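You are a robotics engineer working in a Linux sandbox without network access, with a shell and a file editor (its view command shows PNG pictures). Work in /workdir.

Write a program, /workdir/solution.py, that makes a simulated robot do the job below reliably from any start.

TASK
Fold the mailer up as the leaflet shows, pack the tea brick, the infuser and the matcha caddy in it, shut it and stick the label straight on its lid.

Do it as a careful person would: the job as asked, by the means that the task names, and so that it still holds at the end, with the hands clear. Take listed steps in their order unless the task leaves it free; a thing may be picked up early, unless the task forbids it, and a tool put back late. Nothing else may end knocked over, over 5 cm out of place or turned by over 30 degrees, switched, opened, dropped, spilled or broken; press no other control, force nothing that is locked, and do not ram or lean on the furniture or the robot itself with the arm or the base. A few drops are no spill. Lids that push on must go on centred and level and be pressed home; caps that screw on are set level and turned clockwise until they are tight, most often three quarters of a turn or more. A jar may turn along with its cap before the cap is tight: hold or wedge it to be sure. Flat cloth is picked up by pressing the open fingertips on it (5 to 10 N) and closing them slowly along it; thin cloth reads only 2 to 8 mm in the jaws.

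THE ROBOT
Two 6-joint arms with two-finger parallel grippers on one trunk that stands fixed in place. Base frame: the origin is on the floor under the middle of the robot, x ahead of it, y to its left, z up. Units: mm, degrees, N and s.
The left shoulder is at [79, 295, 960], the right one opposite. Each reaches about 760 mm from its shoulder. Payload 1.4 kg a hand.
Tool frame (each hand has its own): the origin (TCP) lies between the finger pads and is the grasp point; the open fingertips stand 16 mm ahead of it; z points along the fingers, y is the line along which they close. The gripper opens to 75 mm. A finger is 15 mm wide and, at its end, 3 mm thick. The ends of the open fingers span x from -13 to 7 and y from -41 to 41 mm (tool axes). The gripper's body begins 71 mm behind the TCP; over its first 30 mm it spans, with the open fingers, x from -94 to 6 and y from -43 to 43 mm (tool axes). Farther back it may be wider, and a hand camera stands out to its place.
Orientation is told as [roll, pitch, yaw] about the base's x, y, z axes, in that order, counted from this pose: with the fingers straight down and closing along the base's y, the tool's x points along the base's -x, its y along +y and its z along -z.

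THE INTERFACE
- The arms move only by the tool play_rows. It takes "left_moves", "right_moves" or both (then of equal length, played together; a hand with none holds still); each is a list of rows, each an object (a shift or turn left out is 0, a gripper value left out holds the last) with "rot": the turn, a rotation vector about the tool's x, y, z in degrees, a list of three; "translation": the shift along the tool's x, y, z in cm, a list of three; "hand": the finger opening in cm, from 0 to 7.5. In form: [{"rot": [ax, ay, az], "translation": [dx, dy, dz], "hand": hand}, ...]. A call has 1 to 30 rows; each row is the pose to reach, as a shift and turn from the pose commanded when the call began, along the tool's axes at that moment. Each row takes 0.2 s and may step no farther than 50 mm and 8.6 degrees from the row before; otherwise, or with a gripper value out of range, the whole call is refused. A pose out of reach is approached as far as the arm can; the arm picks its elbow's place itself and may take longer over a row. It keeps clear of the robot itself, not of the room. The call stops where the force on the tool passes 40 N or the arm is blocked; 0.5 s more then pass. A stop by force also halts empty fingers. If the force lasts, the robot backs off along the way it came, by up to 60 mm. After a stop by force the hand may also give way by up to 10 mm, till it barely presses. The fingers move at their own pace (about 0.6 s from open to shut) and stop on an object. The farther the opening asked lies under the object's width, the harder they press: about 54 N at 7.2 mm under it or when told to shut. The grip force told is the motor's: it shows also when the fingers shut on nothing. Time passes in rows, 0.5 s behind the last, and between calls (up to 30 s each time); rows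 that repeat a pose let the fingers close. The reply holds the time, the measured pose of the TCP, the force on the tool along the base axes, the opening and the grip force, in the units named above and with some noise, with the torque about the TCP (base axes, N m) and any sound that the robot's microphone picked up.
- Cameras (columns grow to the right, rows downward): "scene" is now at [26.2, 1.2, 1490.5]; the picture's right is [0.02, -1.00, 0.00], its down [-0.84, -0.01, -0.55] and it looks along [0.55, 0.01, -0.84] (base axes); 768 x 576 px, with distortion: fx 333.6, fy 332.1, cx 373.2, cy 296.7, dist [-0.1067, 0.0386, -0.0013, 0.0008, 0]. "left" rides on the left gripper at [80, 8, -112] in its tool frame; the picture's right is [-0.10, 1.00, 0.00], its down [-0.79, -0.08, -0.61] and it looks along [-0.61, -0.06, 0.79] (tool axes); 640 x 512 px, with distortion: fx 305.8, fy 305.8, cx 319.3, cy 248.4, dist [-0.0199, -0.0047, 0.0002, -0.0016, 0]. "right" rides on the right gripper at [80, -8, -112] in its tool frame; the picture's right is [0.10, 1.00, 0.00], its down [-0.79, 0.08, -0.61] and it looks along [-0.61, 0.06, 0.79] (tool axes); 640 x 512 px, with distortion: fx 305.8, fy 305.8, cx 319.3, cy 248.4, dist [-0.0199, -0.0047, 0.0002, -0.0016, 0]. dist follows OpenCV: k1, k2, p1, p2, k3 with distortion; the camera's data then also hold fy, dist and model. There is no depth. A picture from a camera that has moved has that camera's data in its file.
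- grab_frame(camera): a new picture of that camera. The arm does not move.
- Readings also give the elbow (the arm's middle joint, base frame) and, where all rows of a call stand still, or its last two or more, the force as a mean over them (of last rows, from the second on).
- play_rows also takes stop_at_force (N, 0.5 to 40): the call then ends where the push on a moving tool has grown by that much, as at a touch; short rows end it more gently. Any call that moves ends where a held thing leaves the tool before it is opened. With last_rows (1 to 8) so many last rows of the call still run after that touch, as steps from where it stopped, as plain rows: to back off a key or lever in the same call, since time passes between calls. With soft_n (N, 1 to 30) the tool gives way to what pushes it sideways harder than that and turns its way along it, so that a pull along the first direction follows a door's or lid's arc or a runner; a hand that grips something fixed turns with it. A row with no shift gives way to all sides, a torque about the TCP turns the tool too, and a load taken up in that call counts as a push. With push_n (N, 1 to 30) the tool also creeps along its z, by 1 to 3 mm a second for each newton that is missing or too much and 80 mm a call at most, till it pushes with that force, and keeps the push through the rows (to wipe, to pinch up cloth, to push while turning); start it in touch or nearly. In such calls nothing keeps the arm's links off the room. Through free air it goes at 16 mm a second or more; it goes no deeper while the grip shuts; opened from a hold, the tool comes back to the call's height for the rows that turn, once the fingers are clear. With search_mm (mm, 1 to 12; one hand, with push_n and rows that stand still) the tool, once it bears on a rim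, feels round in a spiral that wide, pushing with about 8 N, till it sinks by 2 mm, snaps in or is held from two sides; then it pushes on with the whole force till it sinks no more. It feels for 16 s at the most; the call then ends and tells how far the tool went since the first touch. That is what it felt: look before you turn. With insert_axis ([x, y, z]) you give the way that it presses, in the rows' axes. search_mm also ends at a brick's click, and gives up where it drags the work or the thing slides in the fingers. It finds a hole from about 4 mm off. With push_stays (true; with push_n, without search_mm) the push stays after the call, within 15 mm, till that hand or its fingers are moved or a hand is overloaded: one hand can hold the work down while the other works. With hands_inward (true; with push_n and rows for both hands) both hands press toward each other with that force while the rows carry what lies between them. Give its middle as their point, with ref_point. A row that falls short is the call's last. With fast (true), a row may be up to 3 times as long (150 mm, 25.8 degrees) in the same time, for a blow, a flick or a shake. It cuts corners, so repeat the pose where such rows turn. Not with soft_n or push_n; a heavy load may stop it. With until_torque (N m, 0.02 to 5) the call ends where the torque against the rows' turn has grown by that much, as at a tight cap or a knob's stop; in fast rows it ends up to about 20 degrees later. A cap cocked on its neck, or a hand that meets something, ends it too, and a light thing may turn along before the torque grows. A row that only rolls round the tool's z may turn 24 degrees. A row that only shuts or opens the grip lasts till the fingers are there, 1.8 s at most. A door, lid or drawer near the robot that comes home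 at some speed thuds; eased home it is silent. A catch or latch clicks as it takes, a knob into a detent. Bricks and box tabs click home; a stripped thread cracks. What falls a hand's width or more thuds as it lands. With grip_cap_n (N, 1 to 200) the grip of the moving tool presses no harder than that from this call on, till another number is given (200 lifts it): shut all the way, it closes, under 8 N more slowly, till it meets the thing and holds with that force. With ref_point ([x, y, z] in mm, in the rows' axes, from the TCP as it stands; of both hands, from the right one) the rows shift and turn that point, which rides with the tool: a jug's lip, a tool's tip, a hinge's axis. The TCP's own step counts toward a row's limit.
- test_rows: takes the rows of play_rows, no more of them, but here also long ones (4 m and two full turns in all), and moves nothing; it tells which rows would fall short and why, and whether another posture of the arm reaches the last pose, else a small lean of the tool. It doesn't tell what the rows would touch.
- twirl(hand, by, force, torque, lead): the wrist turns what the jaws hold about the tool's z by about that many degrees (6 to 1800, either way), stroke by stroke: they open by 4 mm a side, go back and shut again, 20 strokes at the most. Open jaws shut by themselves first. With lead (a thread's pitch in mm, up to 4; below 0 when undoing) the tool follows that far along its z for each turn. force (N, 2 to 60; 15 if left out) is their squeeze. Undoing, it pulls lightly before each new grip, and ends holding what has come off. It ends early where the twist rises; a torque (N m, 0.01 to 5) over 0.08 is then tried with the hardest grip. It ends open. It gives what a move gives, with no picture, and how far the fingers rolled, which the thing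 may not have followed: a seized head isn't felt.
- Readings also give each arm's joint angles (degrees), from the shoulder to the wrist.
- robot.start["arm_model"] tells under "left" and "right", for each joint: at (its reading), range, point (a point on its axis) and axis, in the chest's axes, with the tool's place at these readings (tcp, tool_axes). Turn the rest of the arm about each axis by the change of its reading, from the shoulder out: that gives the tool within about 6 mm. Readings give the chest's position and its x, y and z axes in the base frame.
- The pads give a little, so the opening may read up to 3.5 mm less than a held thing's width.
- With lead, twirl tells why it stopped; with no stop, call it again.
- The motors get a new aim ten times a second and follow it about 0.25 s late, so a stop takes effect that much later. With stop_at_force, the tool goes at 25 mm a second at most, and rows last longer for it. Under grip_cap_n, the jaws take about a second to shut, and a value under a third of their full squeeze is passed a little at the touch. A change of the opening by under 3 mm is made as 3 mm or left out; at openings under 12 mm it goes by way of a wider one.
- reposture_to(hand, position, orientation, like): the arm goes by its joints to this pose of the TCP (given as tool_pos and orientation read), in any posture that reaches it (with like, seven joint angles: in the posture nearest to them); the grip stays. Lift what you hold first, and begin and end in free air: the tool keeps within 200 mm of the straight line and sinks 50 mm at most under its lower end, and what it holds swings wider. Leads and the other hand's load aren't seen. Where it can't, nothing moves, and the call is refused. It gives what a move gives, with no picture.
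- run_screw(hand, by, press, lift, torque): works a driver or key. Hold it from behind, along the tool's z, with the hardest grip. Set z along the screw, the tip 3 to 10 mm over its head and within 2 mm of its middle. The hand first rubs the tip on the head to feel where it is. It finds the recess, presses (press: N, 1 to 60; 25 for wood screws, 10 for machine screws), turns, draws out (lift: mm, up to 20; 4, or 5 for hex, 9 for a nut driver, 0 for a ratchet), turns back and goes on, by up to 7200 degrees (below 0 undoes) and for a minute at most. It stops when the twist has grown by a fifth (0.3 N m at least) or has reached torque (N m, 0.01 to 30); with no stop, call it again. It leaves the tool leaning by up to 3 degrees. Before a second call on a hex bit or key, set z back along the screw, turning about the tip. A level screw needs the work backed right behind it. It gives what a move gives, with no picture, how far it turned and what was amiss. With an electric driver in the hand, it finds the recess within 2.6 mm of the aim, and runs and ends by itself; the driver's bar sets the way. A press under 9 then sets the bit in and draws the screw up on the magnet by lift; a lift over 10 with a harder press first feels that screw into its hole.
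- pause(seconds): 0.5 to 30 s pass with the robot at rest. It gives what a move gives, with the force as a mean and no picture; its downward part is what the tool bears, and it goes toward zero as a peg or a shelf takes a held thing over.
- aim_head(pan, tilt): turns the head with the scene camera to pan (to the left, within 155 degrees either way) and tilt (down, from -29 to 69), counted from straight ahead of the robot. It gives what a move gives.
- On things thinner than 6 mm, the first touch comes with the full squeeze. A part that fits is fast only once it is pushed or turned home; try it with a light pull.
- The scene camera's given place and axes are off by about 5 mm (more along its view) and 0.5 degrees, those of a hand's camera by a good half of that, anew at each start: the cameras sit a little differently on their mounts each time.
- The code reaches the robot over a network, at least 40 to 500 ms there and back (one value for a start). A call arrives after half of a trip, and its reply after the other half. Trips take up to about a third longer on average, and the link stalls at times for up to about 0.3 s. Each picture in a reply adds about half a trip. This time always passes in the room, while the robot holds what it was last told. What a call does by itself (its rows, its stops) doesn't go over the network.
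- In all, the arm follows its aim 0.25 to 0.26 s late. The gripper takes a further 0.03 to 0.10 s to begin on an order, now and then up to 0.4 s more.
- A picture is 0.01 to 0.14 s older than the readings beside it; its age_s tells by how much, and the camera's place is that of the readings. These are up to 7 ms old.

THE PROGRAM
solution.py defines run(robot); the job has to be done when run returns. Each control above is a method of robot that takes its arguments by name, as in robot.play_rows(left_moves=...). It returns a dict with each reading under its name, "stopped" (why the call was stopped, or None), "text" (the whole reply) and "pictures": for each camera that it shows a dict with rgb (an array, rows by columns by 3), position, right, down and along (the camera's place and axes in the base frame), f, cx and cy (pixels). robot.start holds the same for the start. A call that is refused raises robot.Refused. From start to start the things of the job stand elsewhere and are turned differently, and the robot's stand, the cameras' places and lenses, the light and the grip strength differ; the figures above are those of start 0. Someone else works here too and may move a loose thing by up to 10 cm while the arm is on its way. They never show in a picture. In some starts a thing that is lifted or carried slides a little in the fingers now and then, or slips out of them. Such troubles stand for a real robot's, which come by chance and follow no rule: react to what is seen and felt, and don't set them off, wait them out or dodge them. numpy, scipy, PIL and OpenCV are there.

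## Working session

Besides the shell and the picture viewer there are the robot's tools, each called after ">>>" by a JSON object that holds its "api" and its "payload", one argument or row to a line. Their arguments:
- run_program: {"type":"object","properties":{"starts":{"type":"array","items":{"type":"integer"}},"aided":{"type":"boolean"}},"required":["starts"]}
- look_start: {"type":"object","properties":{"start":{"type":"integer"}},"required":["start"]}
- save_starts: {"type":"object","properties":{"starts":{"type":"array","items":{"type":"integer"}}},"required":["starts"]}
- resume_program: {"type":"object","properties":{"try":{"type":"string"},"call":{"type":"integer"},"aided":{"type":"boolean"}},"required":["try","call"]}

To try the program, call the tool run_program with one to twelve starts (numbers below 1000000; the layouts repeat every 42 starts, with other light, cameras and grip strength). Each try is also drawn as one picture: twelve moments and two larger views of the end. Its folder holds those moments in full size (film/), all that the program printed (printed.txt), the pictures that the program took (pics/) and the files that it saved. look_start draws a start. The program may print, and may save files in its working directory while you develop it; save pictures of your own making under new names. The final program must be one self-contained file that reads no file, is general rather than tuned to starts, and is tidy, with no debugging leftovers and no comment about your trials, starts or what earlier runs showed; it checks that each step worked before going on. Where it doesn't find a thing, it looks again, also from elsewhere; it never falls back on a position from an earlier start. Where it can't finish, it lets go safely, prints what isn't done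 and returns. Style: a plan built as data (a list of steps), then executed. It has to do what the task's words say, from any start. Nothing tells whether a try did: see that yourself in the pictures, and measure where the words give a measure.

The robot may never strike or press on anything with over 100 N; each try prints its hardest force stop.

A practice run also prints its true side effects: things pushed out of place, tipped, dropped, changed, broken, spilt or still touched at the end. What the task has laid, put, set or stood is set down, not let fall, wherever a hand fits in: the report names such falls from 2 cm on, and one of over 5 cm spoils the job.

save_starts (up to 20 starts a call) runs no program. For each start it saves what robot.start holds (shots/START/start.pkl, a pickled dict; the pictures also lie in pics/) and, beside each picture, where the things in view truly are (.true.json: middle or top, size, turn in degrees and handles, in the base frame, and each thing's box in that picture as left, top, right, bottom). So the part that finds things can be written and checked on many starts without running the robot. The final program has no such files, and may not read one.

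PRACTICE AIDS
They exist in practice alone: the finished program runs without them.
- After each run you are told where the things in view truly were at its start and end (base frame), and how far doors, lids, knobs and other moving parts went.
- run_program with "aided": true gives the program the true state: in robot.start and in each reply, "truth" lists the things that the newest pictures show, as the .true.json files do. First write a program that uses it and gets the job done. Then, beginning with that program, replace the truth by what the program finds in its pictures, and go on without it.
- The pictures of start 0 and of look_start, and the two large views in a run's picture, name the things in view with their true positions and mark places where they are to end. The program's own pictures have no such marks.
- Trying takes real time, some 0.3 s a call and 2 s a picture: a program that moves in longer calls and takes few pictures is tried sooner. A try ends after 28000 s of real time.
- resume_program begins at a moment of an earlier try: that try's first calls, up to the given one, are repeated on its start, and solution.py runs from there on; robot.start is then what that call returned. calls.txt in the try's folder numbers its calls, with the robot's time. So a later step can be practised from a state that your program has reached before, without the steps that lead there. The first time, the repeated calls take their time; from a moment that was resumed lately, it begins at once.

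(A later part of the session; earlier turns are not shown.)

```bash
cd /workdir && cat src/f_fold.py src/g_sides.py
```

```text
# ---------------------------------------------------------------- getting ready

VIEWS = [((-20, 290, 150), (-25, 10, 20)), ((-10, 60, 110), (0, 10, 45)), ((-10, 0, 60), (-25, -10, 30)),
         ((20, 90, 55), (-48, 24, -12)), ((60, 100, 110), (0, 55, 0)), ((-80, 34, 55), (-35, 35, 90)),
         ((-10, 65, 88), (0, 50, 90)), ((0, 200, 130), (-5, 30, 90))]


def survey(job):
    """Finds the flat blank and the things around it with the head's camera."""
    job.stand_back()
    job.rig.take(job.rig.robot.aim_head(pan=0, tilt=58))
    for hand in HANDS:
        job.rig.look(hand)
    scene = job.rig.look("scene")
    job.box, score = seek_mailer(scene, on_table(400, 0, 0), {})
    require(score > 0.7, "no flat mailer is in sight")
    found, _, _ = fit_mailer([scene], job.box, {}, {"box": (10, 10, 3), scene: (5, 5, 8, 0.5, 0.5, 0.5)})
    job.rig.head_error = job.rig.head_error @ inverse(scene.pose) @ found[scene]
    job.box, scene.pose = found["box"], found[scene]
    for name in THINGS:
        job.places[name], score = seek_thing(scene, name, frame(HAUNTS[name]), 230)
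        require(score > 0.3, f"the {name} is not in sight")
    job.room = dict(zip(("front", "rear"), table_depth(scene)), left=min(job.places[name][1, 3] for name in GOODS),
                    right=carry(job.places["label"], FEEDER)[:, 1].max())


def drag(job, target):
    """Both hands press on the card and slide it."""
    spot = vec(82, 108, CARD) if job.box[0, 3] < 365 and not job.folds else vec(0, 115, CARD)
    paths = {}
    for hand, s in SIDE.items():
        points = [carry(between(job.box, target, share), spot * (1, s, 1)) for share in (0, 0.5, 1)]
        start, *stops = (frame(point, lean(min((420 - point[0]) / 5, 0), s * 40, 0)) for point in points)
        push = 3 * unit(points[2] - points[0] + 1e-6) - 5 * Z
        paths[hand] = [At(frame(100 * Z) @ start, 0, speed=220), At(frame(15 * Z) @ start, speed=120), At(start, speed=30),
                       At(push=-5 * Z), *(At(stop, push=push, rows=4) for stop in stops), At(rows=2), At(push=0, rows=6),
                       At(frame(100 * Z) @ stops[1], speed=150)]
    job.rig.move(paths, speed=60)
    job.stand_back()
    job.box, _ = seek_mailer(job.rig.look("scene"), target, job.folds)
    job.sight(cameras=["scene"])


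def bring_blank(job):
    """Slides the blank to where both hands can work on it."""
    x = np.clip(job.room["front"] + 122, 418, 438)
    target = on_table(x if job.folds else min(x, job.room["rear"] - 275), job.between_things(-25, 290, 240), 20)
    for _ in range(4):
        if (np.abs(gap(job.box, target)) < (9, 16, 1, 1, 1, 4.5)).all():
            return
        drag(job, target)
    raise Trouble("the blank does not come along")


def calibrate(job, hand):
    """Looks at the blank from several postures to learn where the fingertips truly are."""
    arm, views, sightings = job.hands[hand], [], []
    for point, axes in VIEWS:
        job.move(hand, [to(point, lean(*axes), grip=75), At()], base=on_table(415, np.clip(job.box[1, 3], -60, 70), 0), speed=220)
        views.append((arm.settled, job.rig.look(hand)))
    before = job.box
    job.stand_back()
    job.sight(cameras=["scene"])
    require(np.linalg.norm(gap(job.box, before)) < 2, "the blank has moved meanwhile")
    tips = fingertip_pixels([picture for _, picture in views])
    for angles, picture in views:
        picture.pose = arm.camera_at(angles)
        found, unsure, shares = fit_mailer([picture], job.box, {}, {picture: (20, 20, 20, 6, 6, 6)})
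        if shares[0] > 0.55:
            sightings.append((angles, found[picture], unsure[picture]))
            misfits = arm.calibrate(sightings, picture, tips)
    require(len(sightings) > 5 and np.median(misfits) < 5, "the views of the blank do not agree")


# ---------------------------------------------------------------- folding up the front and back walls


def prise_front(job):
    """One finger presses on the base while the other, squeezing against the front wall's edge, is rolled upward."""
    def rolled(angle, opening, **more):
        return to((-40, 30, CARD), turn(Y * (angle - 1.5)) @ lean(0, 20, 90), opening / 2, **more)

    job.inspect({"front": 5})
    arm, start = job.hands["left"], rolled(0, 75, speed=20)
    job.move("left", [At(frame(70 * Z) @ start.pose, 75, speed=220), At(frame(10 * Z) @ start.pose), start, At(push=-12 * Z)])
    job.move("left", [At(push=-Z * np.clip(34 - np.linalg.norm(arm.force), 12, 20), rows=2)])
    job.move("left", [rolled(0, 69, grip=40, rows=6), rolled(3, 69, rows=3)], grip_cap_n=10)
    job.move("left", [rolled(22, arm.opening - 2, rows=10), rolled(32, arm.opening - 5, rows=5), At(rows=15)], grip_cap_n=14)
    job.move("left", [At(grip=75, rows=3)], grip_cap_n=200)
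    job.let_go("left")
    job.inspect({"front": 15})
    require(job.folds["front"] > 10, "the front wall has not come up")


def lift_lid(job):
    """Pressing the bent front wall flat rocks the lid's end off the table, so that a wing can be taken."""
    def wing(back, bend, out=0, tilt=0, **more):
        return by_edge(panel_pose("left wing", {"base": tilt, "back": back, "left wing": bend}), (172, 100), 10, out, **more)

    axes, front = lean(-18, 15, 90), job.folds["front"]
    job.hold("right", (-88, 50), axes, 10)
    job.sight({"base": front - 8, "front": front - 8}, ["scene", "left"])
    at = wing(0, 25, tilt=max(job.folds.pop("base"), 8)).pose
    job.move("left", [At(frame((-10, 50, 30)) @ at, 50, speed=220), At(frame((-5, 45, 3)) @ at), At(at, speed=60), At(grip=0, rows=6)])
    require(job.hands["left"].opening > 0.5, "the lid's wing is not in the fingers")
    job.move("right", [At(push=0, rows=3), to((-88, 50, 35), axes), to((-35, 55, 35), axes),
                       to((-35, 55, CARD), axes, speed=40), At(push=-16 * Z)])
    job.move("left", [wing(25, 22), wing(50, 14), wing(75, 6), wing(100, 0), At(rows=10)], speed=80)
    job.move("left", [wing(75, 6), wing(55, 12), At(grip=50, rows=3), wing(55, 12, out=60)], speed=100)
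    job.let_go("right")
    job.inspect({"front": front, "back": 42, "lid": 0, "left wing": 0})
    require(job.folds["back"] > 25, "the back wall has not come up")


def by_edge(panel, point, slant, out=0, **more):
    """A waypoint with a finger on each face of a panel, reaching in from its left edge."""
    along = -vec(sin(slant), cos(slant), 0)
    return At(panel @ frame(vec(*point, CARD / 2) - out * along, np.column_stack([np.cross(-Z, along), -Z, along])), **more)


def crease_front(job):
    def arc(angle, radius, back, force, **more):
        return to((-55.5 - radius * cos(angle), 34, 1.4 + radius * sin(angle)), lean(back, 30 + angle / 14, 90), -17.5,
                  push=force * vec(sin(angle + 10), 0, cos(angle + 10)), **more)

    job.hold("right", (32, 32), lean(-3, 30, 90), 21)
    job.move("left", [arc(40, 90, -30, 0, grip=35, speed=220), arc(6, 66, -35, 0), arc(3, 56, -35, 0, speed=40), arc(6, 42, -35, 1, speed=40)])
    job.steer("left", [arc(angle, 43, -35, 5) for angle in (40, 65, 85, 105, 125, 140)])
    job.braced("left", [At(rows=20), arc(130, 44, -35, 1), arc(100, 44, -33, 0), arc(70, 50, -30, 0), arc(80, 110, -25, 0)], speed=100)
    job.let_go("right")
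    job.inspect({"front": 75})
    require(job.folds["front"] > 55, "the front wall springs back")


def crease_back(job):
    def arc(angle, out, force, v=55, radius=125, **more):
        return to((55.5 + radius * cos(angle), v, radius * sin(angle)), lean(0, out, 0),
                  push=force * vec(-sin(angle), 0, cos(angle)), **more)

    job.hold("right", (-12, 138), lean(-22, 30, 0), 18)
    job.move("left", [arc(25, 55, 0, v=170, grip=0), arc(25, 55, 0, v=100)])
    job.move("left", [arc(55, 57, 1, 75), arc(88, 55, 1), arc(112, 50, 1, radius=110), arc(130, 42, 2, radius=60),
                      arc(140, 35, 4, radius=38), At(rows=2)], speed=100)
    job.bear("left", vec(-0.45, 0, -0.9), 17)
    job.move("left", [arc(160, 35, 3, radius=45), arc(120, 50, 0, radius=70), arc(70, 55, 0, 75, 90), arc(65, 50, 0, v=170)])
    job.let_go("right")
    job.inspect({"back": 90, "front": job.folds["front"] - 5, "left back ear": -15, "right back ear": -15})
    require(job.folds["back"] > 85.5, "the back wall springs back")


# ---------------------------------------------------------------- rolling the side walls


def clamp(job, hand, z=22):
    """Pinches the front wall, sets it upright and presses it on the table."""
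    def wall(angle, v, z, spin=90, **more):
        return At(panel_pose("front", {"front": angle - 90}) @ to((-55.5, v, z), lean(0, 30, spin)).pose, **more)

    angle = np.clip(job.folds["front"], 68, 86)
    job.move(hand, [wall(angle - 8, 120, 110, 75, grip=45, speed=220), wall(angle, 55, 75), wall(angle, 35, z, speed=80),
                    At(grip=0, rows=5)])
    require(job.hands[hand].opening > 0.5, "the front wall is not in the fingers")
    job.move(hand, [wall(89, 35, z, push=-12 * Z, rows=5)])
    job.folds["front"] = 89


def unclamp(job, hand):
    job.move(hand, [At(push=0, rows=4), At(grip=40, rows=3), job.shifted(hand, (0, 25, 60)), job.shifted(hand, (-20, 70, 100))])


def carry_to(job, hand, y, yaw):
    """Slides the mailer by its clamped front wall."""
    target, here = on_table(max(402, job.room["front"] + 70), y, yaw), job.hands[hand].goal
    there = target @ inverse(job.box) @ here
    watch = job.placed(OTHER[hand], WATCH, target)
    job.rig.move({hand: [At(push=0), At(frame(9 * Z) @ here), At(frame(9 * Z) @ there), At(there, rows=2), At(push=-12 * Z)],
                  OTHER[hand]: [At(), At(), watch]}, speed=80)
    job.box = target
    job.sight()


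def crease_back_ear(job, hand):
    def arc(angle, radius, z, axes, force=1.3, **more):
        return to((55.5 - radius * sin(angle), 90 + radius * cos(angle), z), lean(*axes),
                  push=force * vec(-cos(angle), -sin(angle), 0), **more)

    job.move(hand, [arc(-10, 110, 80, (-5, 48, 0), 0, grip=0, speed=220), arc(-37, 75, 30, (-5, 48, 0), 0, speed=150),
                    arc(-58, 51, 18, (-5, 48, 0), 0), arc(-30, 38, 18, (-8, 50, 0)), arc(0, 37, 18, (-22, 54, -2)),
                    arc(30, 38, 17, (-36, 48, -12)), arc(60, 39, 16, (-43, 42, -16)), arc(90, 40, 14, (-48, 24, -12)),
                    arc(120, 40, 12, (-49, 11, -5)), arc(143, 39, 10, (-52, 5, -6)), At(rows=20)], speed=60)
    job.move(hand, [arc(110, 42, 14, (-49, 12, -5), 0), arc(95, 62, 30, (-46, 20, -5), 0), arc(85, 75, 80, (-38, 25, 10), 0)], speed=80)


def crease_front_ear(job, hand):
    def arc(angle, radius, z, back, opening, force=1.3, **more):
        return to((radius * sin(angle) - 55.5, 90 + radius * cos(angle), z), lean(back, 40, 90), opening / 2, grip=opening,
                  push=force * vec(cos(angle), -sin(angle), 0), **more)

    job.move(hand, [arc(-45, 55, 80, -12, 20, 0, speed=150), arc(-55, 46, 20, -12, 20, 0, speed=150), arc(0, 38, 20, -12, 30),
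                    arc(45, 38, 20, -10, 55), arc(85, 38, 20, -6, 55), arc(120, 38, 22, -3, 48), arc(135, 38, 22, 0, 36)], speed=60)
    job.move(hand, [to((-46.5, 57, 22), lean(0, 40, 90), grip=21, push=0, rows=3), At(rows=20)])
    job.move(hand, [to((-40, 57, 24), lean(0, 40, 90), grip=45), to((-45, 70, 80), lean(-10, 35, 90))], speed=80)


def roll_side(job, hand):
    """Gets a finger under the side flap, rolls it over the ears and squeezes it till its tabs click into their slots."""
    def tilted(out):
        return lean(0, out, 0) @ turn(Y * -28)

    def arc(outer, inner, out, opening, force, u=-10):
        pose = panel_pose("left inner", {"left outer": outer, "left top": min(90, 0.8 * inner), "left inner": max(inner - 90, 0.2 * inner)})
        return to(carry(pose, (u, 195, 0)), tilted(out), -opening / 2, grip=opening, push=force * pose[:3, 2])

    down, up = (job.shifted(OTHER[hand], (0, 0, z), speed=100) for z in (0, 42))
    job.move(hand, [to((-20, 200, 90), tilted(48), grip=0, speed=220), to((-20, 232, 45), tilted(48))])
    job.move(hand, [At(), to((-20, 226, 20), tilted(48))], [At(push=0), up])
    job.move(hand, [to((-20, 199, 16), tilted(48)), arc(8, 8, 48, 0, 0.5, -20), At()], [At(), down, At(push=-12 * Z)], speed=60)
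    job.rig.heard = ""
    job.move(hand, [arc(*row) for row in ((25, 15, 48, 0, 1, -17), (50, 18, 48, 0, 1, -13), (85, 20, 35, 40, 1.5),
                                          (90, 40, 20, 70, 2.5), (90, 70, 15, 70, 2.5), (90, 95, 10, 60, 2.5),
                                          (90, 120, 5, 52, 2.5), (90, 145, 3, 38, 2), (90, 157, 0, 31, 1.5))], speed=60)
    job.move(hand, [At(grip=0, rows=6)])
    job.move(hand, [At(grip=8, rows=3)])
    job.move(hand, [to((-6, 88, 14), tilted(0), push=-12 * Z, rows=8), At(rows=4)])
    job.move(hand, [to((-8, 89, 16), tilted(0), push=0)])
    job.move(hand, [At(grip=30)])
    job.move(hand, [to((-15, 89, 72), tilted(0))])
    require("click" in job.rig.heard, f"the {hand} wall's tabs have not clicked home")


def fold_side(job, hand):
    holder = OTHER[hand]
    job.inspect()
    clamp(job, holder)
    carry_to(job, holder, job.between_things(-35, 310, 222) if hand == "left" else min(job.between_things(60, 175, 355), 225), 2 * SIDE[hand])
    crease_back_ear(job, hand)
    crease_front_ear(job, hand)
    job.folds.update({f"{hand} back ear": 80, f"{hand} front ear": 80})
    roll_side(job, hand)
    unclamp(job, holder)
    wall = {f"{hand} {name}": 90 for name in ("back ear", "front ear", "top", "inner")}
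    job.locked |= set(wall)
    job.inspect({**wall, f"{hand} outer": 90})
    require(job.folds[f"{hand} outer"] > 84, f"the {hand} wall does not stand")
    job.folds.update({f"{hand} outer": 90, "front": 89, "back": 89})
    job.locked |= {f"{hand} outer", "front", "back"}
```

```bash
cd /workdir && cat src/h_pack.py src/i_label.py src/z_plan.py; cat dev/dbg.py dev/e.py dev/data.py dev/fake.py dev/v2.py dev/mont.py
```

```text
# ---------------------------------------------------------------- packing

# name: width in the jaws, spin and roll of the hand over the mailer, and the fingertips' way down into it
GOODS = {"tea brick": (46, 0, 7, [(0, -30, 76), (0, -36, 18), (0, -47, 14), (0, -47, 9)]),
         "infuser": (44, 90, 0, [(-6, 12, 76), (-9, 8, 16), (-11, 1, 12), (-11, 1, 8.5)]),
         "matcha caddy": (55, 90, 0, [(0, 44, 76), (2, 48, 42), (4, 52, 34), (4, 52, 8.5)])}


def lean_lid_back(job):
    def lid(angle, **more):
        return to(carry(panel_pose("lid", {"back": 89, "lid": angle}), (190, 55, CARD + 2)), lean(-45, 20, 0), **more)

    job.inspect()
    clamp(job, "left", 33)
    carry_to(job, "left", job.between_things(25, 190, 195), 0)
    job.move("right", [lid(25, grip=0), lid(0), lid(-40, push=(1.5, 0, -1), speed=80), At(rows=10), lid(-10, push=0), lid(20)])
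    unclamp(job, "left")
    job.inspect({"lid": -18})
    require(job.folds["lid"] < -8, "the lid still stands over the opening")


def is_packed(job, name):
    place, score = seek_thing(job.rig.look("scene"), name, job.box @ frame(CARD * Z), 70)
    return score > 0.4 and (np.abs(carry(inverse(job.box), place[:3, 3])) < (38, 68, 9)).all()


def pack(job, name):
    width, spin, roll, way = GOODS[name]
    arm, place = job.hands["left"], job.find("left", name)
    grasp = max((place @ frame(axes=turn(Z * heading)) @ to((0, 0, 7), lean(-25, 0, 0)).pose
                 for heading in range(0, 360, 180 if THINGS[name][2] else 10)), key=lambda pose: joint_room("left", pose))
    job.rig.move({"left": [At(frame(50 * Z) @ grasp), At(grasp, speed=80)]})
    job.rig.move({"left": [At(grip=width - 9)]})
    require(abs(arm.opening - width + 1.5) < 4, f"the {name} is not in the fingers")
    job.taken["left"] = grasp
    job.rig.move({"left": [At(frame(36 * Z) @ grasp, speed=80)]})
    job.sight(cameras=["scene", "right"])
    axes = turn(-Z * spin) @ turn(-X * roll) @ lean(-25, 0, 0)
    job.move("left", [to((-15, 150, 50), turn(Z * spin / 4) @ axes), to((-15, 145, 82), turn(Z * spin / 4) @ axes), to(way[0], axes)])
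    require(arm.opening > width - 5.5, f"the {name} has slipped out")
    job.move("left", [to(point, axes) for point in way[1:]], speed=60)
    require(gap(arm.pose, arm.goal)[2] < 10, f"the {name} does not go down to the floor")
    job.move("left", [At(grip=width + 6)])
    del job.taken["left"]
    job.move("left", [job.shifted("left", (-5, 8, 70), speed=80), job.shifted("left", (-20, 100, 100))])
    job.inspect()
    require(is_packed(job, name), f"the {name} does not show in the mailer")


# ---------------------------------------------------------------- shutting the lid


def crease_flap(job, hand, name, point, slant, lid, angle):
    """Takes a flap of the lid by its edge and folds it, leaning the lid back meanwhile."""
    def held(lid, angle, out=0, **more):
        return by_edge(panel_pose(name, {"back": 89, "lid": lid, name: angle}), point, slant, out, **more)

    flap = name.replace("left", hand)
    job.inspect({flap: job.folds.get(flap, 0)})
    clamp(job, OTHER[hand], 33)
    job.sight()
    first = job.folds["lid"], job.folds[flap]
    near = held(*first)
    near.pose[:3, :3] = held(first[0], max(first[1], 12)).pose[:3, :3]
    job.move(hand, [At(near.pose @ frame(-60 * Z), 45, speed=220), near, At(grip=0, rows=5)])
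    require(job.hands[hand].opening > 0.5, f"the {flap} is not in the fingers")
    job.move(hand, [held(*(first + share * (vec(lid, angle) - first))) for share in (0.3, 0.55, 0.8, 1)] + [At(rows=15)], speed=90)
    job.move(hand, [held(0.75 * lid, 0.75 * angle), held(0.5 * lid, 0.54 * angle)], speed=90)
    job.move(hand, [At(grip=30)])
    job.move(hand, [held(0.5 * lid, 0.54 * angle, 60)])
    unclamp(job, OTHER[hand])
    job.inspect({"lid": 0.5 * lid, flap: 0.54 * angle})
    require(job.folds[flap] > 45, f"the {flap} springs back")


def wings_in(job):
    """On each side one finger holds a wing in, while the other presses the lid down by its tuck flap."""
    def span(lid, wing, tuck=64, off=0, **more):
        folds = {"back": 89, "lid": lid, "left wing": wing, "tuck": tuck}
        low = carry(panel_pose("left wing", folds), (185, 113, -1))
        high = carry(panel_pose("tuck", folds), (243, 45, 0))
        line = unit(low - high)
        across = unit(np.cross(line, lean(-3, 50, 0)[:, 2]))
        return to(high + off * Y - min(off, 14) * panel_pose("tuck", folds)[:3, 2], np.column_stack([across, line, np.cross(across, line)]),
                  -28, grip=56, push=(0, 0, 0) if off else (0, -2.5, -1), **more)

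    job.inspect()
    lid = job.folds["lid"]
    for path in ([span(lid, 90, off=70, speed=220), span(lid, 90, off=24, speed=150), span(lid + 8, 102, 61)],
                 [span(10, 104), span(25, 104, 66)], [span(42, 103, 68), span(58, 100, 70), At(rows=15)], [span(56, 90, off=70, speed=100)]):
        job.move("left", path, path, speed=50)
    job.inspect({"lid": 36, "left wing": 88, "right wing": 88})
    require(job.folds["lid"] > 27 and min(job.folds["left wing"], job.folds["right wing"]) > 78, "the wings are not inside the walls")


def tuck_in(job):
    """With one finger planted behind the mailer, bends the tuck flap under, leads it behind the front wall and presses the lid home."""
    def flap(lid, tuck, off=0, **more):
        def point(lid, tuck):
            return carry(panel_pose("tuck", {"back": 90, "lid": lid, "tuck": tuck}), (242, -35, -1 - off))

        levers = np.degrees([point(lid + 1, tuck), point(lid, tuck + 1)] - point(lid, tuck))
        force = np.linalg.pinv(levers) @ (4 * (lid - 25), 2.2 * (tuck - 60))
        return to(point(lid, tuck), lean(-35, 25, 90), -15, grip=30, push=0 if off else force, **more)

    job.inspect()
    behind, above, now = lean(-3, 50, 0), lean(-10, 25, 90), (job.folds["lid"], job.folds["tuck"])
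    job.move("right", [to((80, 140, 90), behind, grip=0, speed=220), to((72, 25, 20), behind), to((62, 22, 0), behind, speed=30), At(push=-12 * Z)])
    job.move("left", [flap(*now, off=50, speed=220), flap(*now, off=2)], speed=40)
    for rows in (((42, 68), (47, 100), (52, 115)), ((62, 115),), ((75, 108),)):
        job.braced("left", [flap(*row) for row in rows], speed=40)
    job.braced("left", [At(push=0, rows=2)])
    job.move("left", [At(grip=45)])
    job.move("left", [job.shifted("left", (-25, 15, 35))])
    job.move("right", [At(push=0, rows=3), to((72, 25, 20), behind), to((80, 140, 90), behind)])
    job.inspect({"lid": 70, "tuck": 100})
    require(job.folds["lid"] > 60 and job.folds["tuck"] > 88, "the tuck flap is not behind the front wall")
    job.move("left", [to((-30, 0, 140), above, grip=0), to((-22, 0, 90), above), to((-30, 0, 57), above, push=-3 * Z, speed=40),
                      At(push=-8 * Z), At(rows=20)])
    job.move("left", [At(push=0, rows=2), to((-42, 30, 110), above)])
    job.inspect({"lid": 90, "tuck": 90})
    require(job.folds["lid"] > 86, "the lid does not stay shut")


# ---------------------------------------------------------------- the label

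LID_TOP = 56.0
LABEL_SPOT = vec(1.5, -20, LID_TOP)


def pinch(tilt, slant, roll=0):
    """Axes of the right hand with one finger above the other, pointing along x and down by the tilt."""
    return turn(Y * tilt) @ turn(Z * slant) @ np.column_stack([-Y, -Z, X]) @ turn(Z * roll)


def take_label(job):
    """Lifts the label's free end with the lower finger, pinches it and peels it off. Returns its slant in the fingers."""
    def under(way, x, z, opening):
        return At(label @ frame((x - 43, 0, z), pinch(*way)) @ frame((2, -opening / 2, 13)), opening)

    def merit(way):
        room = min(joint_room("right", under(way, x, z, 44).pose) for x, z in ((0, -5), (32, 105)))
        return min(room, 12) - np.abs(vec(*way) - (45, 0, 0)).sum() / 15

    label = job.find("right", "label")
    way = max(itertools.product((40, 45, 50, 55, 60), (-15, -10, -5, 0, 5, 10), (0, 10, 20, 30)), key=merit)
    job.rig.move({"right": [At(grip=44)]})
    job.rig.swing("right", under(way, -22, 45, 44).pose)
    job.rig.move({"right": [under(way, -15, 15, 44), under(way, -5, -5, 44), under(way, 0, -3, 44)]}, speed=50)
    job.rig.move({"right": [under(way, 2, 20, 44)]}, speed=30)
    job.rig.move({"right": [under(way, 2, 20, opening) for opening in (36, 28, 20, 13, 0)] + [At(rows=2)]})
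    job.taken["right"] = under(way, 0, 3, 0).pose
    job.rig.move({"right": [under(way, 12, 55, 0), under(way, 32, 105, 0)]}, speed=40)
    require(job.hands["right"].opening > 0.1, "the label is not in the fingers")
    return way[1]


def stick_label(job):
    def lay(tilt, angle, up=0, back=0):
        tip = LABEL_SPOT + vec(43 - back - 74 * cos(angle), slant / 2, up + 74 * sin(angle))
        return At(job.box @ frame(tip, pinch(tilt, slant)) @ frame(-X))

    def dab(u, force):
        point, axes = LABEL_SPOT + u * X, lean(10, 45, 0)
        return [to(point + 14 * Z, axes, push=0), to(point, axes, speed=30), At(push=-force * Z, rows=3)]

    slant = take_label(job)
    job.sight(cameras=["scene", "left"])
    job.rig.move({"right": [lay(50, 54, 50), lay(50, 54, 8)]})
    job.rig.move({"right": [lay(50, 54, -1), lay(45, 35), lay(40, 12)]}, speed=30)
    del job.taken["right"]
    job.move("left", [to((30, 60, 130), lean(10, 45, 0), grip=0), *dab(29, 4)])
    job.rig.move({"right": [At(grip=14)]})
    job.rig.move({"right": [lay(40, 10, 0, 30)]}, speed=30)
    job.rig.move({"right": [lay(45, 10, 40, 50), At(frame(-120 * Y) @ lay(60, 10, 70, 30).pose)]})
    job.move("left", [At(push=0), *dab(29, 0)[:1], *dab(0, 6), At(push=0), *dab(0, 0)[:1], *dab(-29, 6), At(push=0), to((-20, 30, 120), lean(10, 45, 0))])
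    job.inspect()
    place, score = seek_thing(job.rig.look("scene"), "label", job.box @ frame(LABEL_SPOT), 60)
    require(score > 0.5 and (np.abs(gap(place, job.box @ frame(LABEL_SPOT))) < (12, 25, 1, 1, 1, 6)).all(), "the label is not straight on the lid")


# ---------------------------------------------------------------- the plan

PLAN = [
    ("find the things", survey),
    ("slide the blank within reach", bring_blank),
    ("calibrate the left arm", calibrate, "left"),
    ("calibrate the right arm", calibrate, "right"),
    ("prise the front wall off the table", prise_front),
    ("lift the lid off the table", lift_lid),
    ("make room in front of the blank", bring_blank),
    ("fold the front wall up", crease_front),
    ("fold the back wall up", crease_back),
    ("roll the left wall over its ears", fold_side, "left"),
    ("roll the right wall over its ears", fold_side, "right"),
    ("lean the lid back", lean_lid_back),
    *((f"pack the {name}", pack, name) for name in GOODS),
    ("fold the right wing", crease_flap, "right", "left wing", (183, 113), 33, -28, 112),
    ("fold the left wing", crease_flap, "left", "left wing", (183, 113), 33, -28, 112),
    ("fold the tuck flap", crease_flap, "left", "tuck", (242, 50), 42, -45, 108),
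    ("lead the wings inside the walls", wings_in),
    ("shut the lid", tuck_in),
    ("stick the label on", stick_label),
]

import time,pickle,os,sys,traceback,base64
np.set_printoptions(precision=1,suppress=True,linewidth=170)
NAMES={'front':'front wall','back':'back wall','lid':'lid','tuck':'tuck flap',**{f'{s} {a}':f'{s} {b}' for s in HANDS for a,b in (('front ear','front ear'),('back ear','back ear'),('outer','outer wall'),('top','wall top'),('inner','inner wall'),('wing','lid wing'))}}
def N(v,d=0): return '('+','.join(f'{x:.{d}f}'.replace('-0','0') if round(x,d)==0 else f'{x:.{d}f}' for x in np.ravel(v))+')'
def xyw(b): return N([b[0,3],b[1,3],atan(b[1,0],b[0,0])])
def ab(k): return 'tilt' if k=='base' else ''.join(w[0] for w in k.split())
class Spy:
    def __init__(s,robot,n=0):
        s._r=robot; s.start=robot.start; s.Refused=robot.Refused; s.n=n; s.T={t['name']:t for t in robot.start.get('truth',[])}; s.t0=time.time(); s.all=dict(s.T); s.fresh={}
    def __getattr__(s,name):
        def f(**k):
            try: r=getattr(s._r,name)(**k)
            except s.Refused as e: print('   REFUSED',name,str(e)[:200]); raise
            s.n+=1
            if name=='grab_frame':
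                s.T={t['name']:t for t in r.get('truth',[])}; s.all.update(s.T); s.fresh.update(s.T); s.derive()
            else:
                s.fresh={}
                extra=[l[:150] for l in r['text'].split('\n') if not l.startswith(('t:','left_','right_','chest','head','left joints','right joints','stops so far'))]
                if extra: print('   NOTE',s.n,extra)
            return r
        return f
    def box(s):
        m=s.all['mailer']; return on_table(*m['centre'][:2],m['yaw']+90)
    def derive(s):
        if 'mailer' not in s.all: return
        T=s.fresh; I=inverse(s.box())
        def put(n,v):
            if 'axis' not in T.get('mailer '+n,{}): T['mailer '+n]=s.all['mailer '+n]=dict(now=v)
        for h,sg in SIDE.items():
            for w,k in (('back',1),('front',-1)):
                t=T.get(f'mailer {h} {w} ear')
                if t: a=I[:3,:3]@t['axis']*sg; put(w+' wall',(atan(k*a[2],a[0])+60)%360-60)
            t=T.get(f'mailer {h} lid wing')
            if t:
                a=I[:3,:3]@t['axis']*sg; p=carry(I,t['pivot'])-53*a; put('back wall',atan(p[2]-1.4,p[0]-55.5)); put('lid',(atan(a[2],a[0])+60)%360-60-T['mailer back wall']['now'])
    def folds(s): return {k:s.fresh['mailer '+n]['now'] for k,n in NAMES.items() if 'mailer '+n in s.fresh}
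LOOKS=[]; WATCH=[]; LAST={}
_look=Rig.look
def look(g,c):
    p=_look(g,c); H=g.hands.get(c)
    LOOKS.append(dict(n=g.robot.n,cam=c,pose=p.pose,tint=g.tints[c],hand=H and dict(H.__dict__),box=JOB.box,folds=dict(JOB.folds),locked=set(JOB.locked),T=dict(g.robot.fresh),all=dict(g.robot.all),by=where()))
    return p
Rig.look=look
def where():
    st=[x for x in traceback.extract_stack() if x.filename.endswith('solution.py')]; names=[x.name for x in st]
    return '>'.join(n for n in names[max([i for i,n in enumerate(names) if n in('step','go')],default=0)+1:] if n not in ('where','look','move','spy_move','peek','sight','spy_sight','<listcomp>'))
_fit=fit_mailer
def fit_mailer(*a,**k):
    r=_fit(*a,**k); LAST['fit']=r; return r
_sight=Job.sight
def spy_sight(j,*a,**k):
    try: return _sight(j,*a,**k)
    finally:
        f,u,sh=LAST['fit']; R=j.rig.robot; T=R.folds()
        print(f'  {R.n} sight',N(np.array(sh)*100),xyw(f['box']),'d'+N(gap(f['box'],R.box())[[0,1,5]]) if 'mailer' in R.fresh else '',
              ' '.join(f"{ab(k)}={f[k]:.0f}"+(f"/{T[k]:.0f}" if k in T and abs(T[k]-f[k])>1.5 else '' if k in T else '?') for k in j.folds if k not in j.locked and k in f),
              ' '.join(f'!{ab(k)}={v:.0f}' for k,v in T.items() if abs(v-j.folds.get(k,0))>4 and (k not in j.folds or k in j.locked)))
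Job.sight=spy_sight
def keep(j): 
    g=j.rig; pickle.dump(dict(n=g.robot.n,hands={h:H.__dict__ for h,H in g.hands.items()},all=g.robot.all,rig=dict(tints=g.tints,head_error=g.head_error),job={k:v for k,v in j.__dict__.items() if k not in('rig','hands')}),open(f'state_{g.robot.n}.pkl','wb'))
def peek(j,tag='',cams=('scene','left','right')):
    I=inverse(j.box); g=j.rig
    for c in cams: g.look(c)
    R=g.robot
    print('    ',R.n,tag,' '.join(f"{h[0]}{N((I@H.pose)[:3,3])}d{N(I[:3,:3]@gap(H.pose,H.goal)[:3])}F{N(I[:3,:3]@H.force)}g{H.opening}" for h,H in g.hands.items()),
       ' '.join(f'{ab(k)}={v:.0f}' for k,v in R.folds().items() if abs(v-(j.folds[k] if k in j.locked else 0))>3),'box'+N(gap(R.box(),j.box)[[0,1,5]]) if 'mailer' in R.fresh else ''); keep(j)
_move=Rig.move
def spy_move(g,paths,*a,**k):
    _move(g,paths,*a,**k); w=where()
    for key,cams in WATCH:
        if key in w and 'inspect' not in w and 'stand_back' not in w: peek(JOB,w.split('>')[-1],[c for c in cams if c!='hand']+(list(paths)[:1] if 'hand' in cams else [])); break
Rig.move=spy_move
def step(j,title,action,*args):
    keep(j); print(f"[{j.rig.robot.n}] t={j.rig.reply['t']:.0f}",action.__name__,*args); action(j,*args)
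def steps(j,a,b=None):
    for s in PLAN[a:b]: step(j,*s)
def run(robot):
    global JOB
    sys.stdout=open('log.txt','w',1); robot=Spy(robot); g=Rig(robot); JOB=j=Job(g)
    if STATE:
        S=pickle.loads(base64.b64decode(STATE)); robot.n+=S['n']; robot.all={**S['all'],**robot.T}
        for h in HANDS: g.hands[h].__dict__.update(S['hands'][h])
        g.__dict__.update(S['rig']); j.__dict__.update(S['job']); g.take(g.reply)
    try: go(j); keep(j); print(f"[{robot.n}] t={g.reply['t']:.0f} END")
    except Trouble as e: print('TROUBLE',robot.n,e,[(x.name,x.lineno) for x in traceback.extract_tb(e.__traceback__)][4:7])
    except BaseException: print('\n'.join(l[:160] for l in traceback.format_exc(limit=-3).split('\n') if l.strip(' ~^')))
    pickle.dump(LOOKS,open('looks.pkl','wb'))
def hands(j,tag=''):
    I=inverse(j.box); print('    ',j.rig.robot.n,tag,' '.join(f"{h[0]}{N((I@H.pose)[:3,3])}d{N(I[:3,:3]@gap(H.pose,H.goal)[:3])}P{N(I[:3,:3]@H.push)}F{N(I[:3,:3]@H.force)}g{H.opening}" for h,H in j.hands.items()))
SPLIT={}
_play=Rig.play
def spy_play(g,rows,options):
    w=where(); n=[v for k,v in SPLIT.items() if k in w and 'stand_back' not in w and 'inspect' not in w]
    if not n: return _play(g,rows,options)
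    r=_play(g,{h:s[:n[0]] for h,s in rows.items()},options); hands(JOB); return r
Rig.play=spy_play
def go(j):
    SPLIT['prise']=2; Job.inspect=lambda s,e=():0; Job.let_go=lambda s,h:peek(s,'',['left']);  steps(j,4,5)
exec(open('/workdir/dev/all.py').read())
import os,time
from PIL import Image
NAMES={'front':'front wall','back':'back wall','lid':'lid','tuck':'tuck flap',**{f'{s} {a}':f'{s} {b}' for s in HANDS for a,b in (('front ear','front ear'),('back ear','back ear'),('outer','outer wall'),('top','wall top'),('inner','inner wall'),('wing','lid wing'))}}
def spot(x,y,yaw): return frame((x,y,TABLE),turn(Z*yaw))
def pic(f):
    d=json.load(open(f[:-4]+'.json')); d['rgb']=np.array(Image.open(f).convert('RGB')); p=Picture(d); p.file=f; p.cam=f[:-4].split('_')[-1]; return p
def groups(run):
    """yields (call, pictures, box, folds, hands) at each saved state"""
    d=f'/workdir/runs/{run}'; calls={int(l.split()[0]):l.split()[3] for l in open(d+'/calls.txt') if l[0].isdigit()}
    fs=sorted(glob.glob(d+'/pics/*.png'),key=lambda f:int(f.split('/')[-1].split('_')[0])); G=[n for n,c in calls.items() if c=='grab_frame']
    M=dict(zip(G[::-1],fs[::-1]))
    for n in sorted(M):
        if not os.path.exists(f'{d}/state_{n}.pkl'): continue
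        S=pickle.load(open(f'{d}/state_{n}.pkl','rb')); A=S['all']; P={}; k=n; H={}
        for h in HANDS: H[h]=Hand.__new__(Hand); H[h].__dict__.update(S['hands'][h])
        while k in M:
            p=pic(M[k]); k-=1
            if p.cam in H: p.pose=H[p.cam].camera
            P.setdefault(p.cam,p)
        m=A['mailer']
        if m['tilt']<2: yield n,P,spot(*m['centre'][:2],m['yaw']+90),{k:A['mailer '+v]['now'] for k,v in NAMES.items() if 'mailer '+v in A},H
def draw(p,cam,box,folds,name,zoom=1):
    v=p.placed(cam); im=cv2.resize(p.rgb,None,fx=zoom,fy=zoom,interpolation=cv2.INTER_CUBIC)
    for px,c in ((p.outline[0],(0,255,0)),(silhouette(v,panel_poses(box,folds))[1],(255,0,0))):
        px=np.round((px[p.shows(px,1)]+.5)*zoom-.5).astype(int); im[px[:,1],px[:,0]]=c
    Image.fromarray(im).save(name)
def looks(run):
    d=f'/workdir/runs/{run}'; L=pickle.load(open(d+'/looks.pkl','rb'))
    fs=sorted(glob.glob(d+'/pics/*.png'),key=lambda f:int(f.split('/')[-1].split('_')[0]))[-len(L):]
    for l,f in zip(L,fs):
        assert f.endswith(l['cam']+'.png'); l['file']=f
        A=l['all']
        if 'mailer' in A: m=A['mailer']; l['tbox']=spot(*m['centre'][:2],m['yaw']+90); l['tfolds']={k:A['mailer '+v]['now'] for k,v in NAMES.items() if 'mailer '+v in A}
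    return L
def lpic(l):
    p=pic(l['file']); p.rgb/=l['tint']; p.pose=l['pose']; return p
def lhand(l):
    H=Hand.__new__(Hand); H.__dict__.update(l['hand']); return H
# offline: runs job methods on a perfect robot and prints least clearances
exec(open('/workdir/dev/all.py').read())
class Fake:
    class Refused(Exception): pass
    def __init__(s):
        s.p={h:frame((380,300*SIDE[h],890),lean(-25,10*SIDE[h],20*SIDE[h])) for h in HANDS}; s.g={h:75. for h in HANDS}; s.start=s.reply(); s.t=0; s.c={}
    def reply(s):
        r=dict(text='',stopped=None,t=0)
        for h in HANDS:
            r[h+'_tool_pos']=(s.p[h]@frame(-TIP*Z))[:3,3]; r[h+'_orientation']=Rotation.from_matrix(s.p[h][:3,:3]@FINGERS_DOWN).as_euler('xyz',degrees=True)
            r[h+'_opening']=68 if s.g[h]==40 else max(s.g[h],2.); r[h+'_ft_force']=(0,0,0)
        return r
WORST={}; WATCH=['lid','tuck','wing']; ROWS=[0]
def fake_play(g,rows,options):
    f=g.robot; n=len(next(iter(rows.values()))); ROWS[0]+=n+3
    import traceback; where=[x for x in traceback.extract_stack() if '/src/' in x.filename and x.name not in('move',)]
    where='>'.join(f'{x.name}:{x.lineno}' for x in where[-2:])
    for i in range(n):
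        for h,some in rows.items(): f.p[h],f.g[h]=some[i].pose,some[i].grip
        if i%2 and i<n-1: continue
        for h,some in rows.items():
            q=arm_angles(h,f.p[h]); st=np.degrees(arm_levers(h,q).T@some[i].push/JOINT_STIFFNESS); st/=max(1,np.abs(st).max()/13.5); f.c[h]=arm_chain(h,q+st)[0]
        for h in rows:
            for k,v in clear(h,f.c[h],f.g[h],J.box,None,(f.c.get(OTHER[h],f.p[OTHER[h]]),f.g[OTHER[h]])).items():
                if k in('plate','arm') and np.any(rows[h][i].push): key=(where,h[0],'cmd'+k); WORST[key]=min(WORST.get(key,99),v)
            for k,v in clear(h,f.p[h],f.g[h],J.box,J.folds or None,(f.p[OTHER[h]],f.g[OTHER[h]]),FEEDER[0]).items():
                if '/' in k and not any(w in k for w in WATCH): continue
                key=(where,h[0],k); WORST[key]=min(WORST.get(key,99),v)
    g.take(f.reply())
    for h,some in rows.items():
        H=g.hands[h]; H.aim=H.angles; H.grip=some[-1].grip; H.push=some[-1].push; H.command=f.p[h]
    return n,False
def fake_swing(g,h,pose): fake_play(g,{h:[At(pose,g.hands[h].grip,0)]},{})
Rig.swing=fake_swing; Job.note=lambda *a:None; Job.sight=lambda *a,**k:None; tab=lambda *a:None
Rig.play=fake_play; Job.peek=lambda *a,**k:None; Job.locate=lambda s,*a,**k:s.park(); ERROR_MEAN[:]=0; FEEDER=[260]
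Hand.goal=property(lambda s:J.rig.robot.p[s.name])
def trial(fn,poses,lim=8):
    global J
    for x,y,yaw in poses:
        J=Job(Rig(Fake())); J.box=frame((x,y,TABLE),turn(Z*yaw)); WORST.clear(); ROWS[0]=0; fn(J)
        print((x,y,yaw),f'{ROWS[0]/5:.0f}s',' | '.join(f'{w} {h} {k}={v:.0f}' for (w,h,k),v in WORST.items() if v<lim))
exec(open('/workdir/dev/data.py').read())
def things(k):
    T={}
    for f in glob.glob(f'/workdir/shots/{k}/pics/*.true.json'): T.update({t['name']:t for t in json.load(open(f))['things']})
    return T
def yawof(p): return atan(p[1,0],p[0,0])
for k in (1,2,4,15,43,44,52,85,86,88,92,94,127,134):
    p=pic(f'shots/{k}/pics/000_scene.png'); p.rgb=p.rgb/table_tint(p); T=things(k); m=T['mailer']; B=spot(*m['centre'][:2],m['yaw']+90); t0=time.time()
    b,s=seek_mailer(p,spot(400,0,0),{}); f,u,sh=fit_mailer([p],b,{},{'box':(10,10,3),p:(5,5,8,.5,.5,.5)},(4,2.5,1.5,1,.7,.5,.5)); b=f['box']; e=gap(f[p],p.pose); p=p.placed(f[p])
    W=b@inverse(B); o=f"{k} {s:.2f} {sh[0]:.2f} {e[2:5]}"
    for n in THINGS:
        q,s=seek_thing(p,n,frame((420,-320,FEEDER_TOP) if n=='label' else (460,370,TRAY_FLOOR)),230); t=T[n]
        d=(q[:3,3]-carry(W,t['centre']))[:2]; o+=f" | {s:.2f} {d[0]:.0f},{d[1]:.0f}"+(f",{(yawof(q)-t['yaw']+(n!='label')*90)%180-90:.0f}" if THINGS[n][2] else '')
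    print(o,f'{time.time()-t0:.1f}s')
import sys
from PIL import Image, ImageDraw
# usage: mont.py cols width [crop=l,t,r,b] files...
cols=int(sys.argv[1]); w=int(sys.argv[2]); fs=sys.argv[3:]; crop=None
if fs[0].startswith('crop='): crop=tuple(map(int,fs[0][5:].split(','))); fs=fs[1:]
ims=[]
for f in fs:
    a=Image.open(f).convert('RGB')
    if a.size==(640,512): a=a.rotate(180).crop((0,100,640,512))
    elif crop: a=a.crop(crop)
    a=a.resize((w,int(a.size[1]*w/a.size[0])),Image.LANCZOS); ImageDraw.Draw(a).text((3,3),f.split('/')[-1][:-4],fill=(255,255,0)); ims.append(a)
h=max(a.size[1] for a in ims)
im=Image.new('RGB',(cols*w,h*((len(ims)+cols-1)//cols)))
for i,a in enumerate(ims): im.paste(a,((i%cols)*w,(i//cols)*h))
im.save('/tmp/a.png')
```

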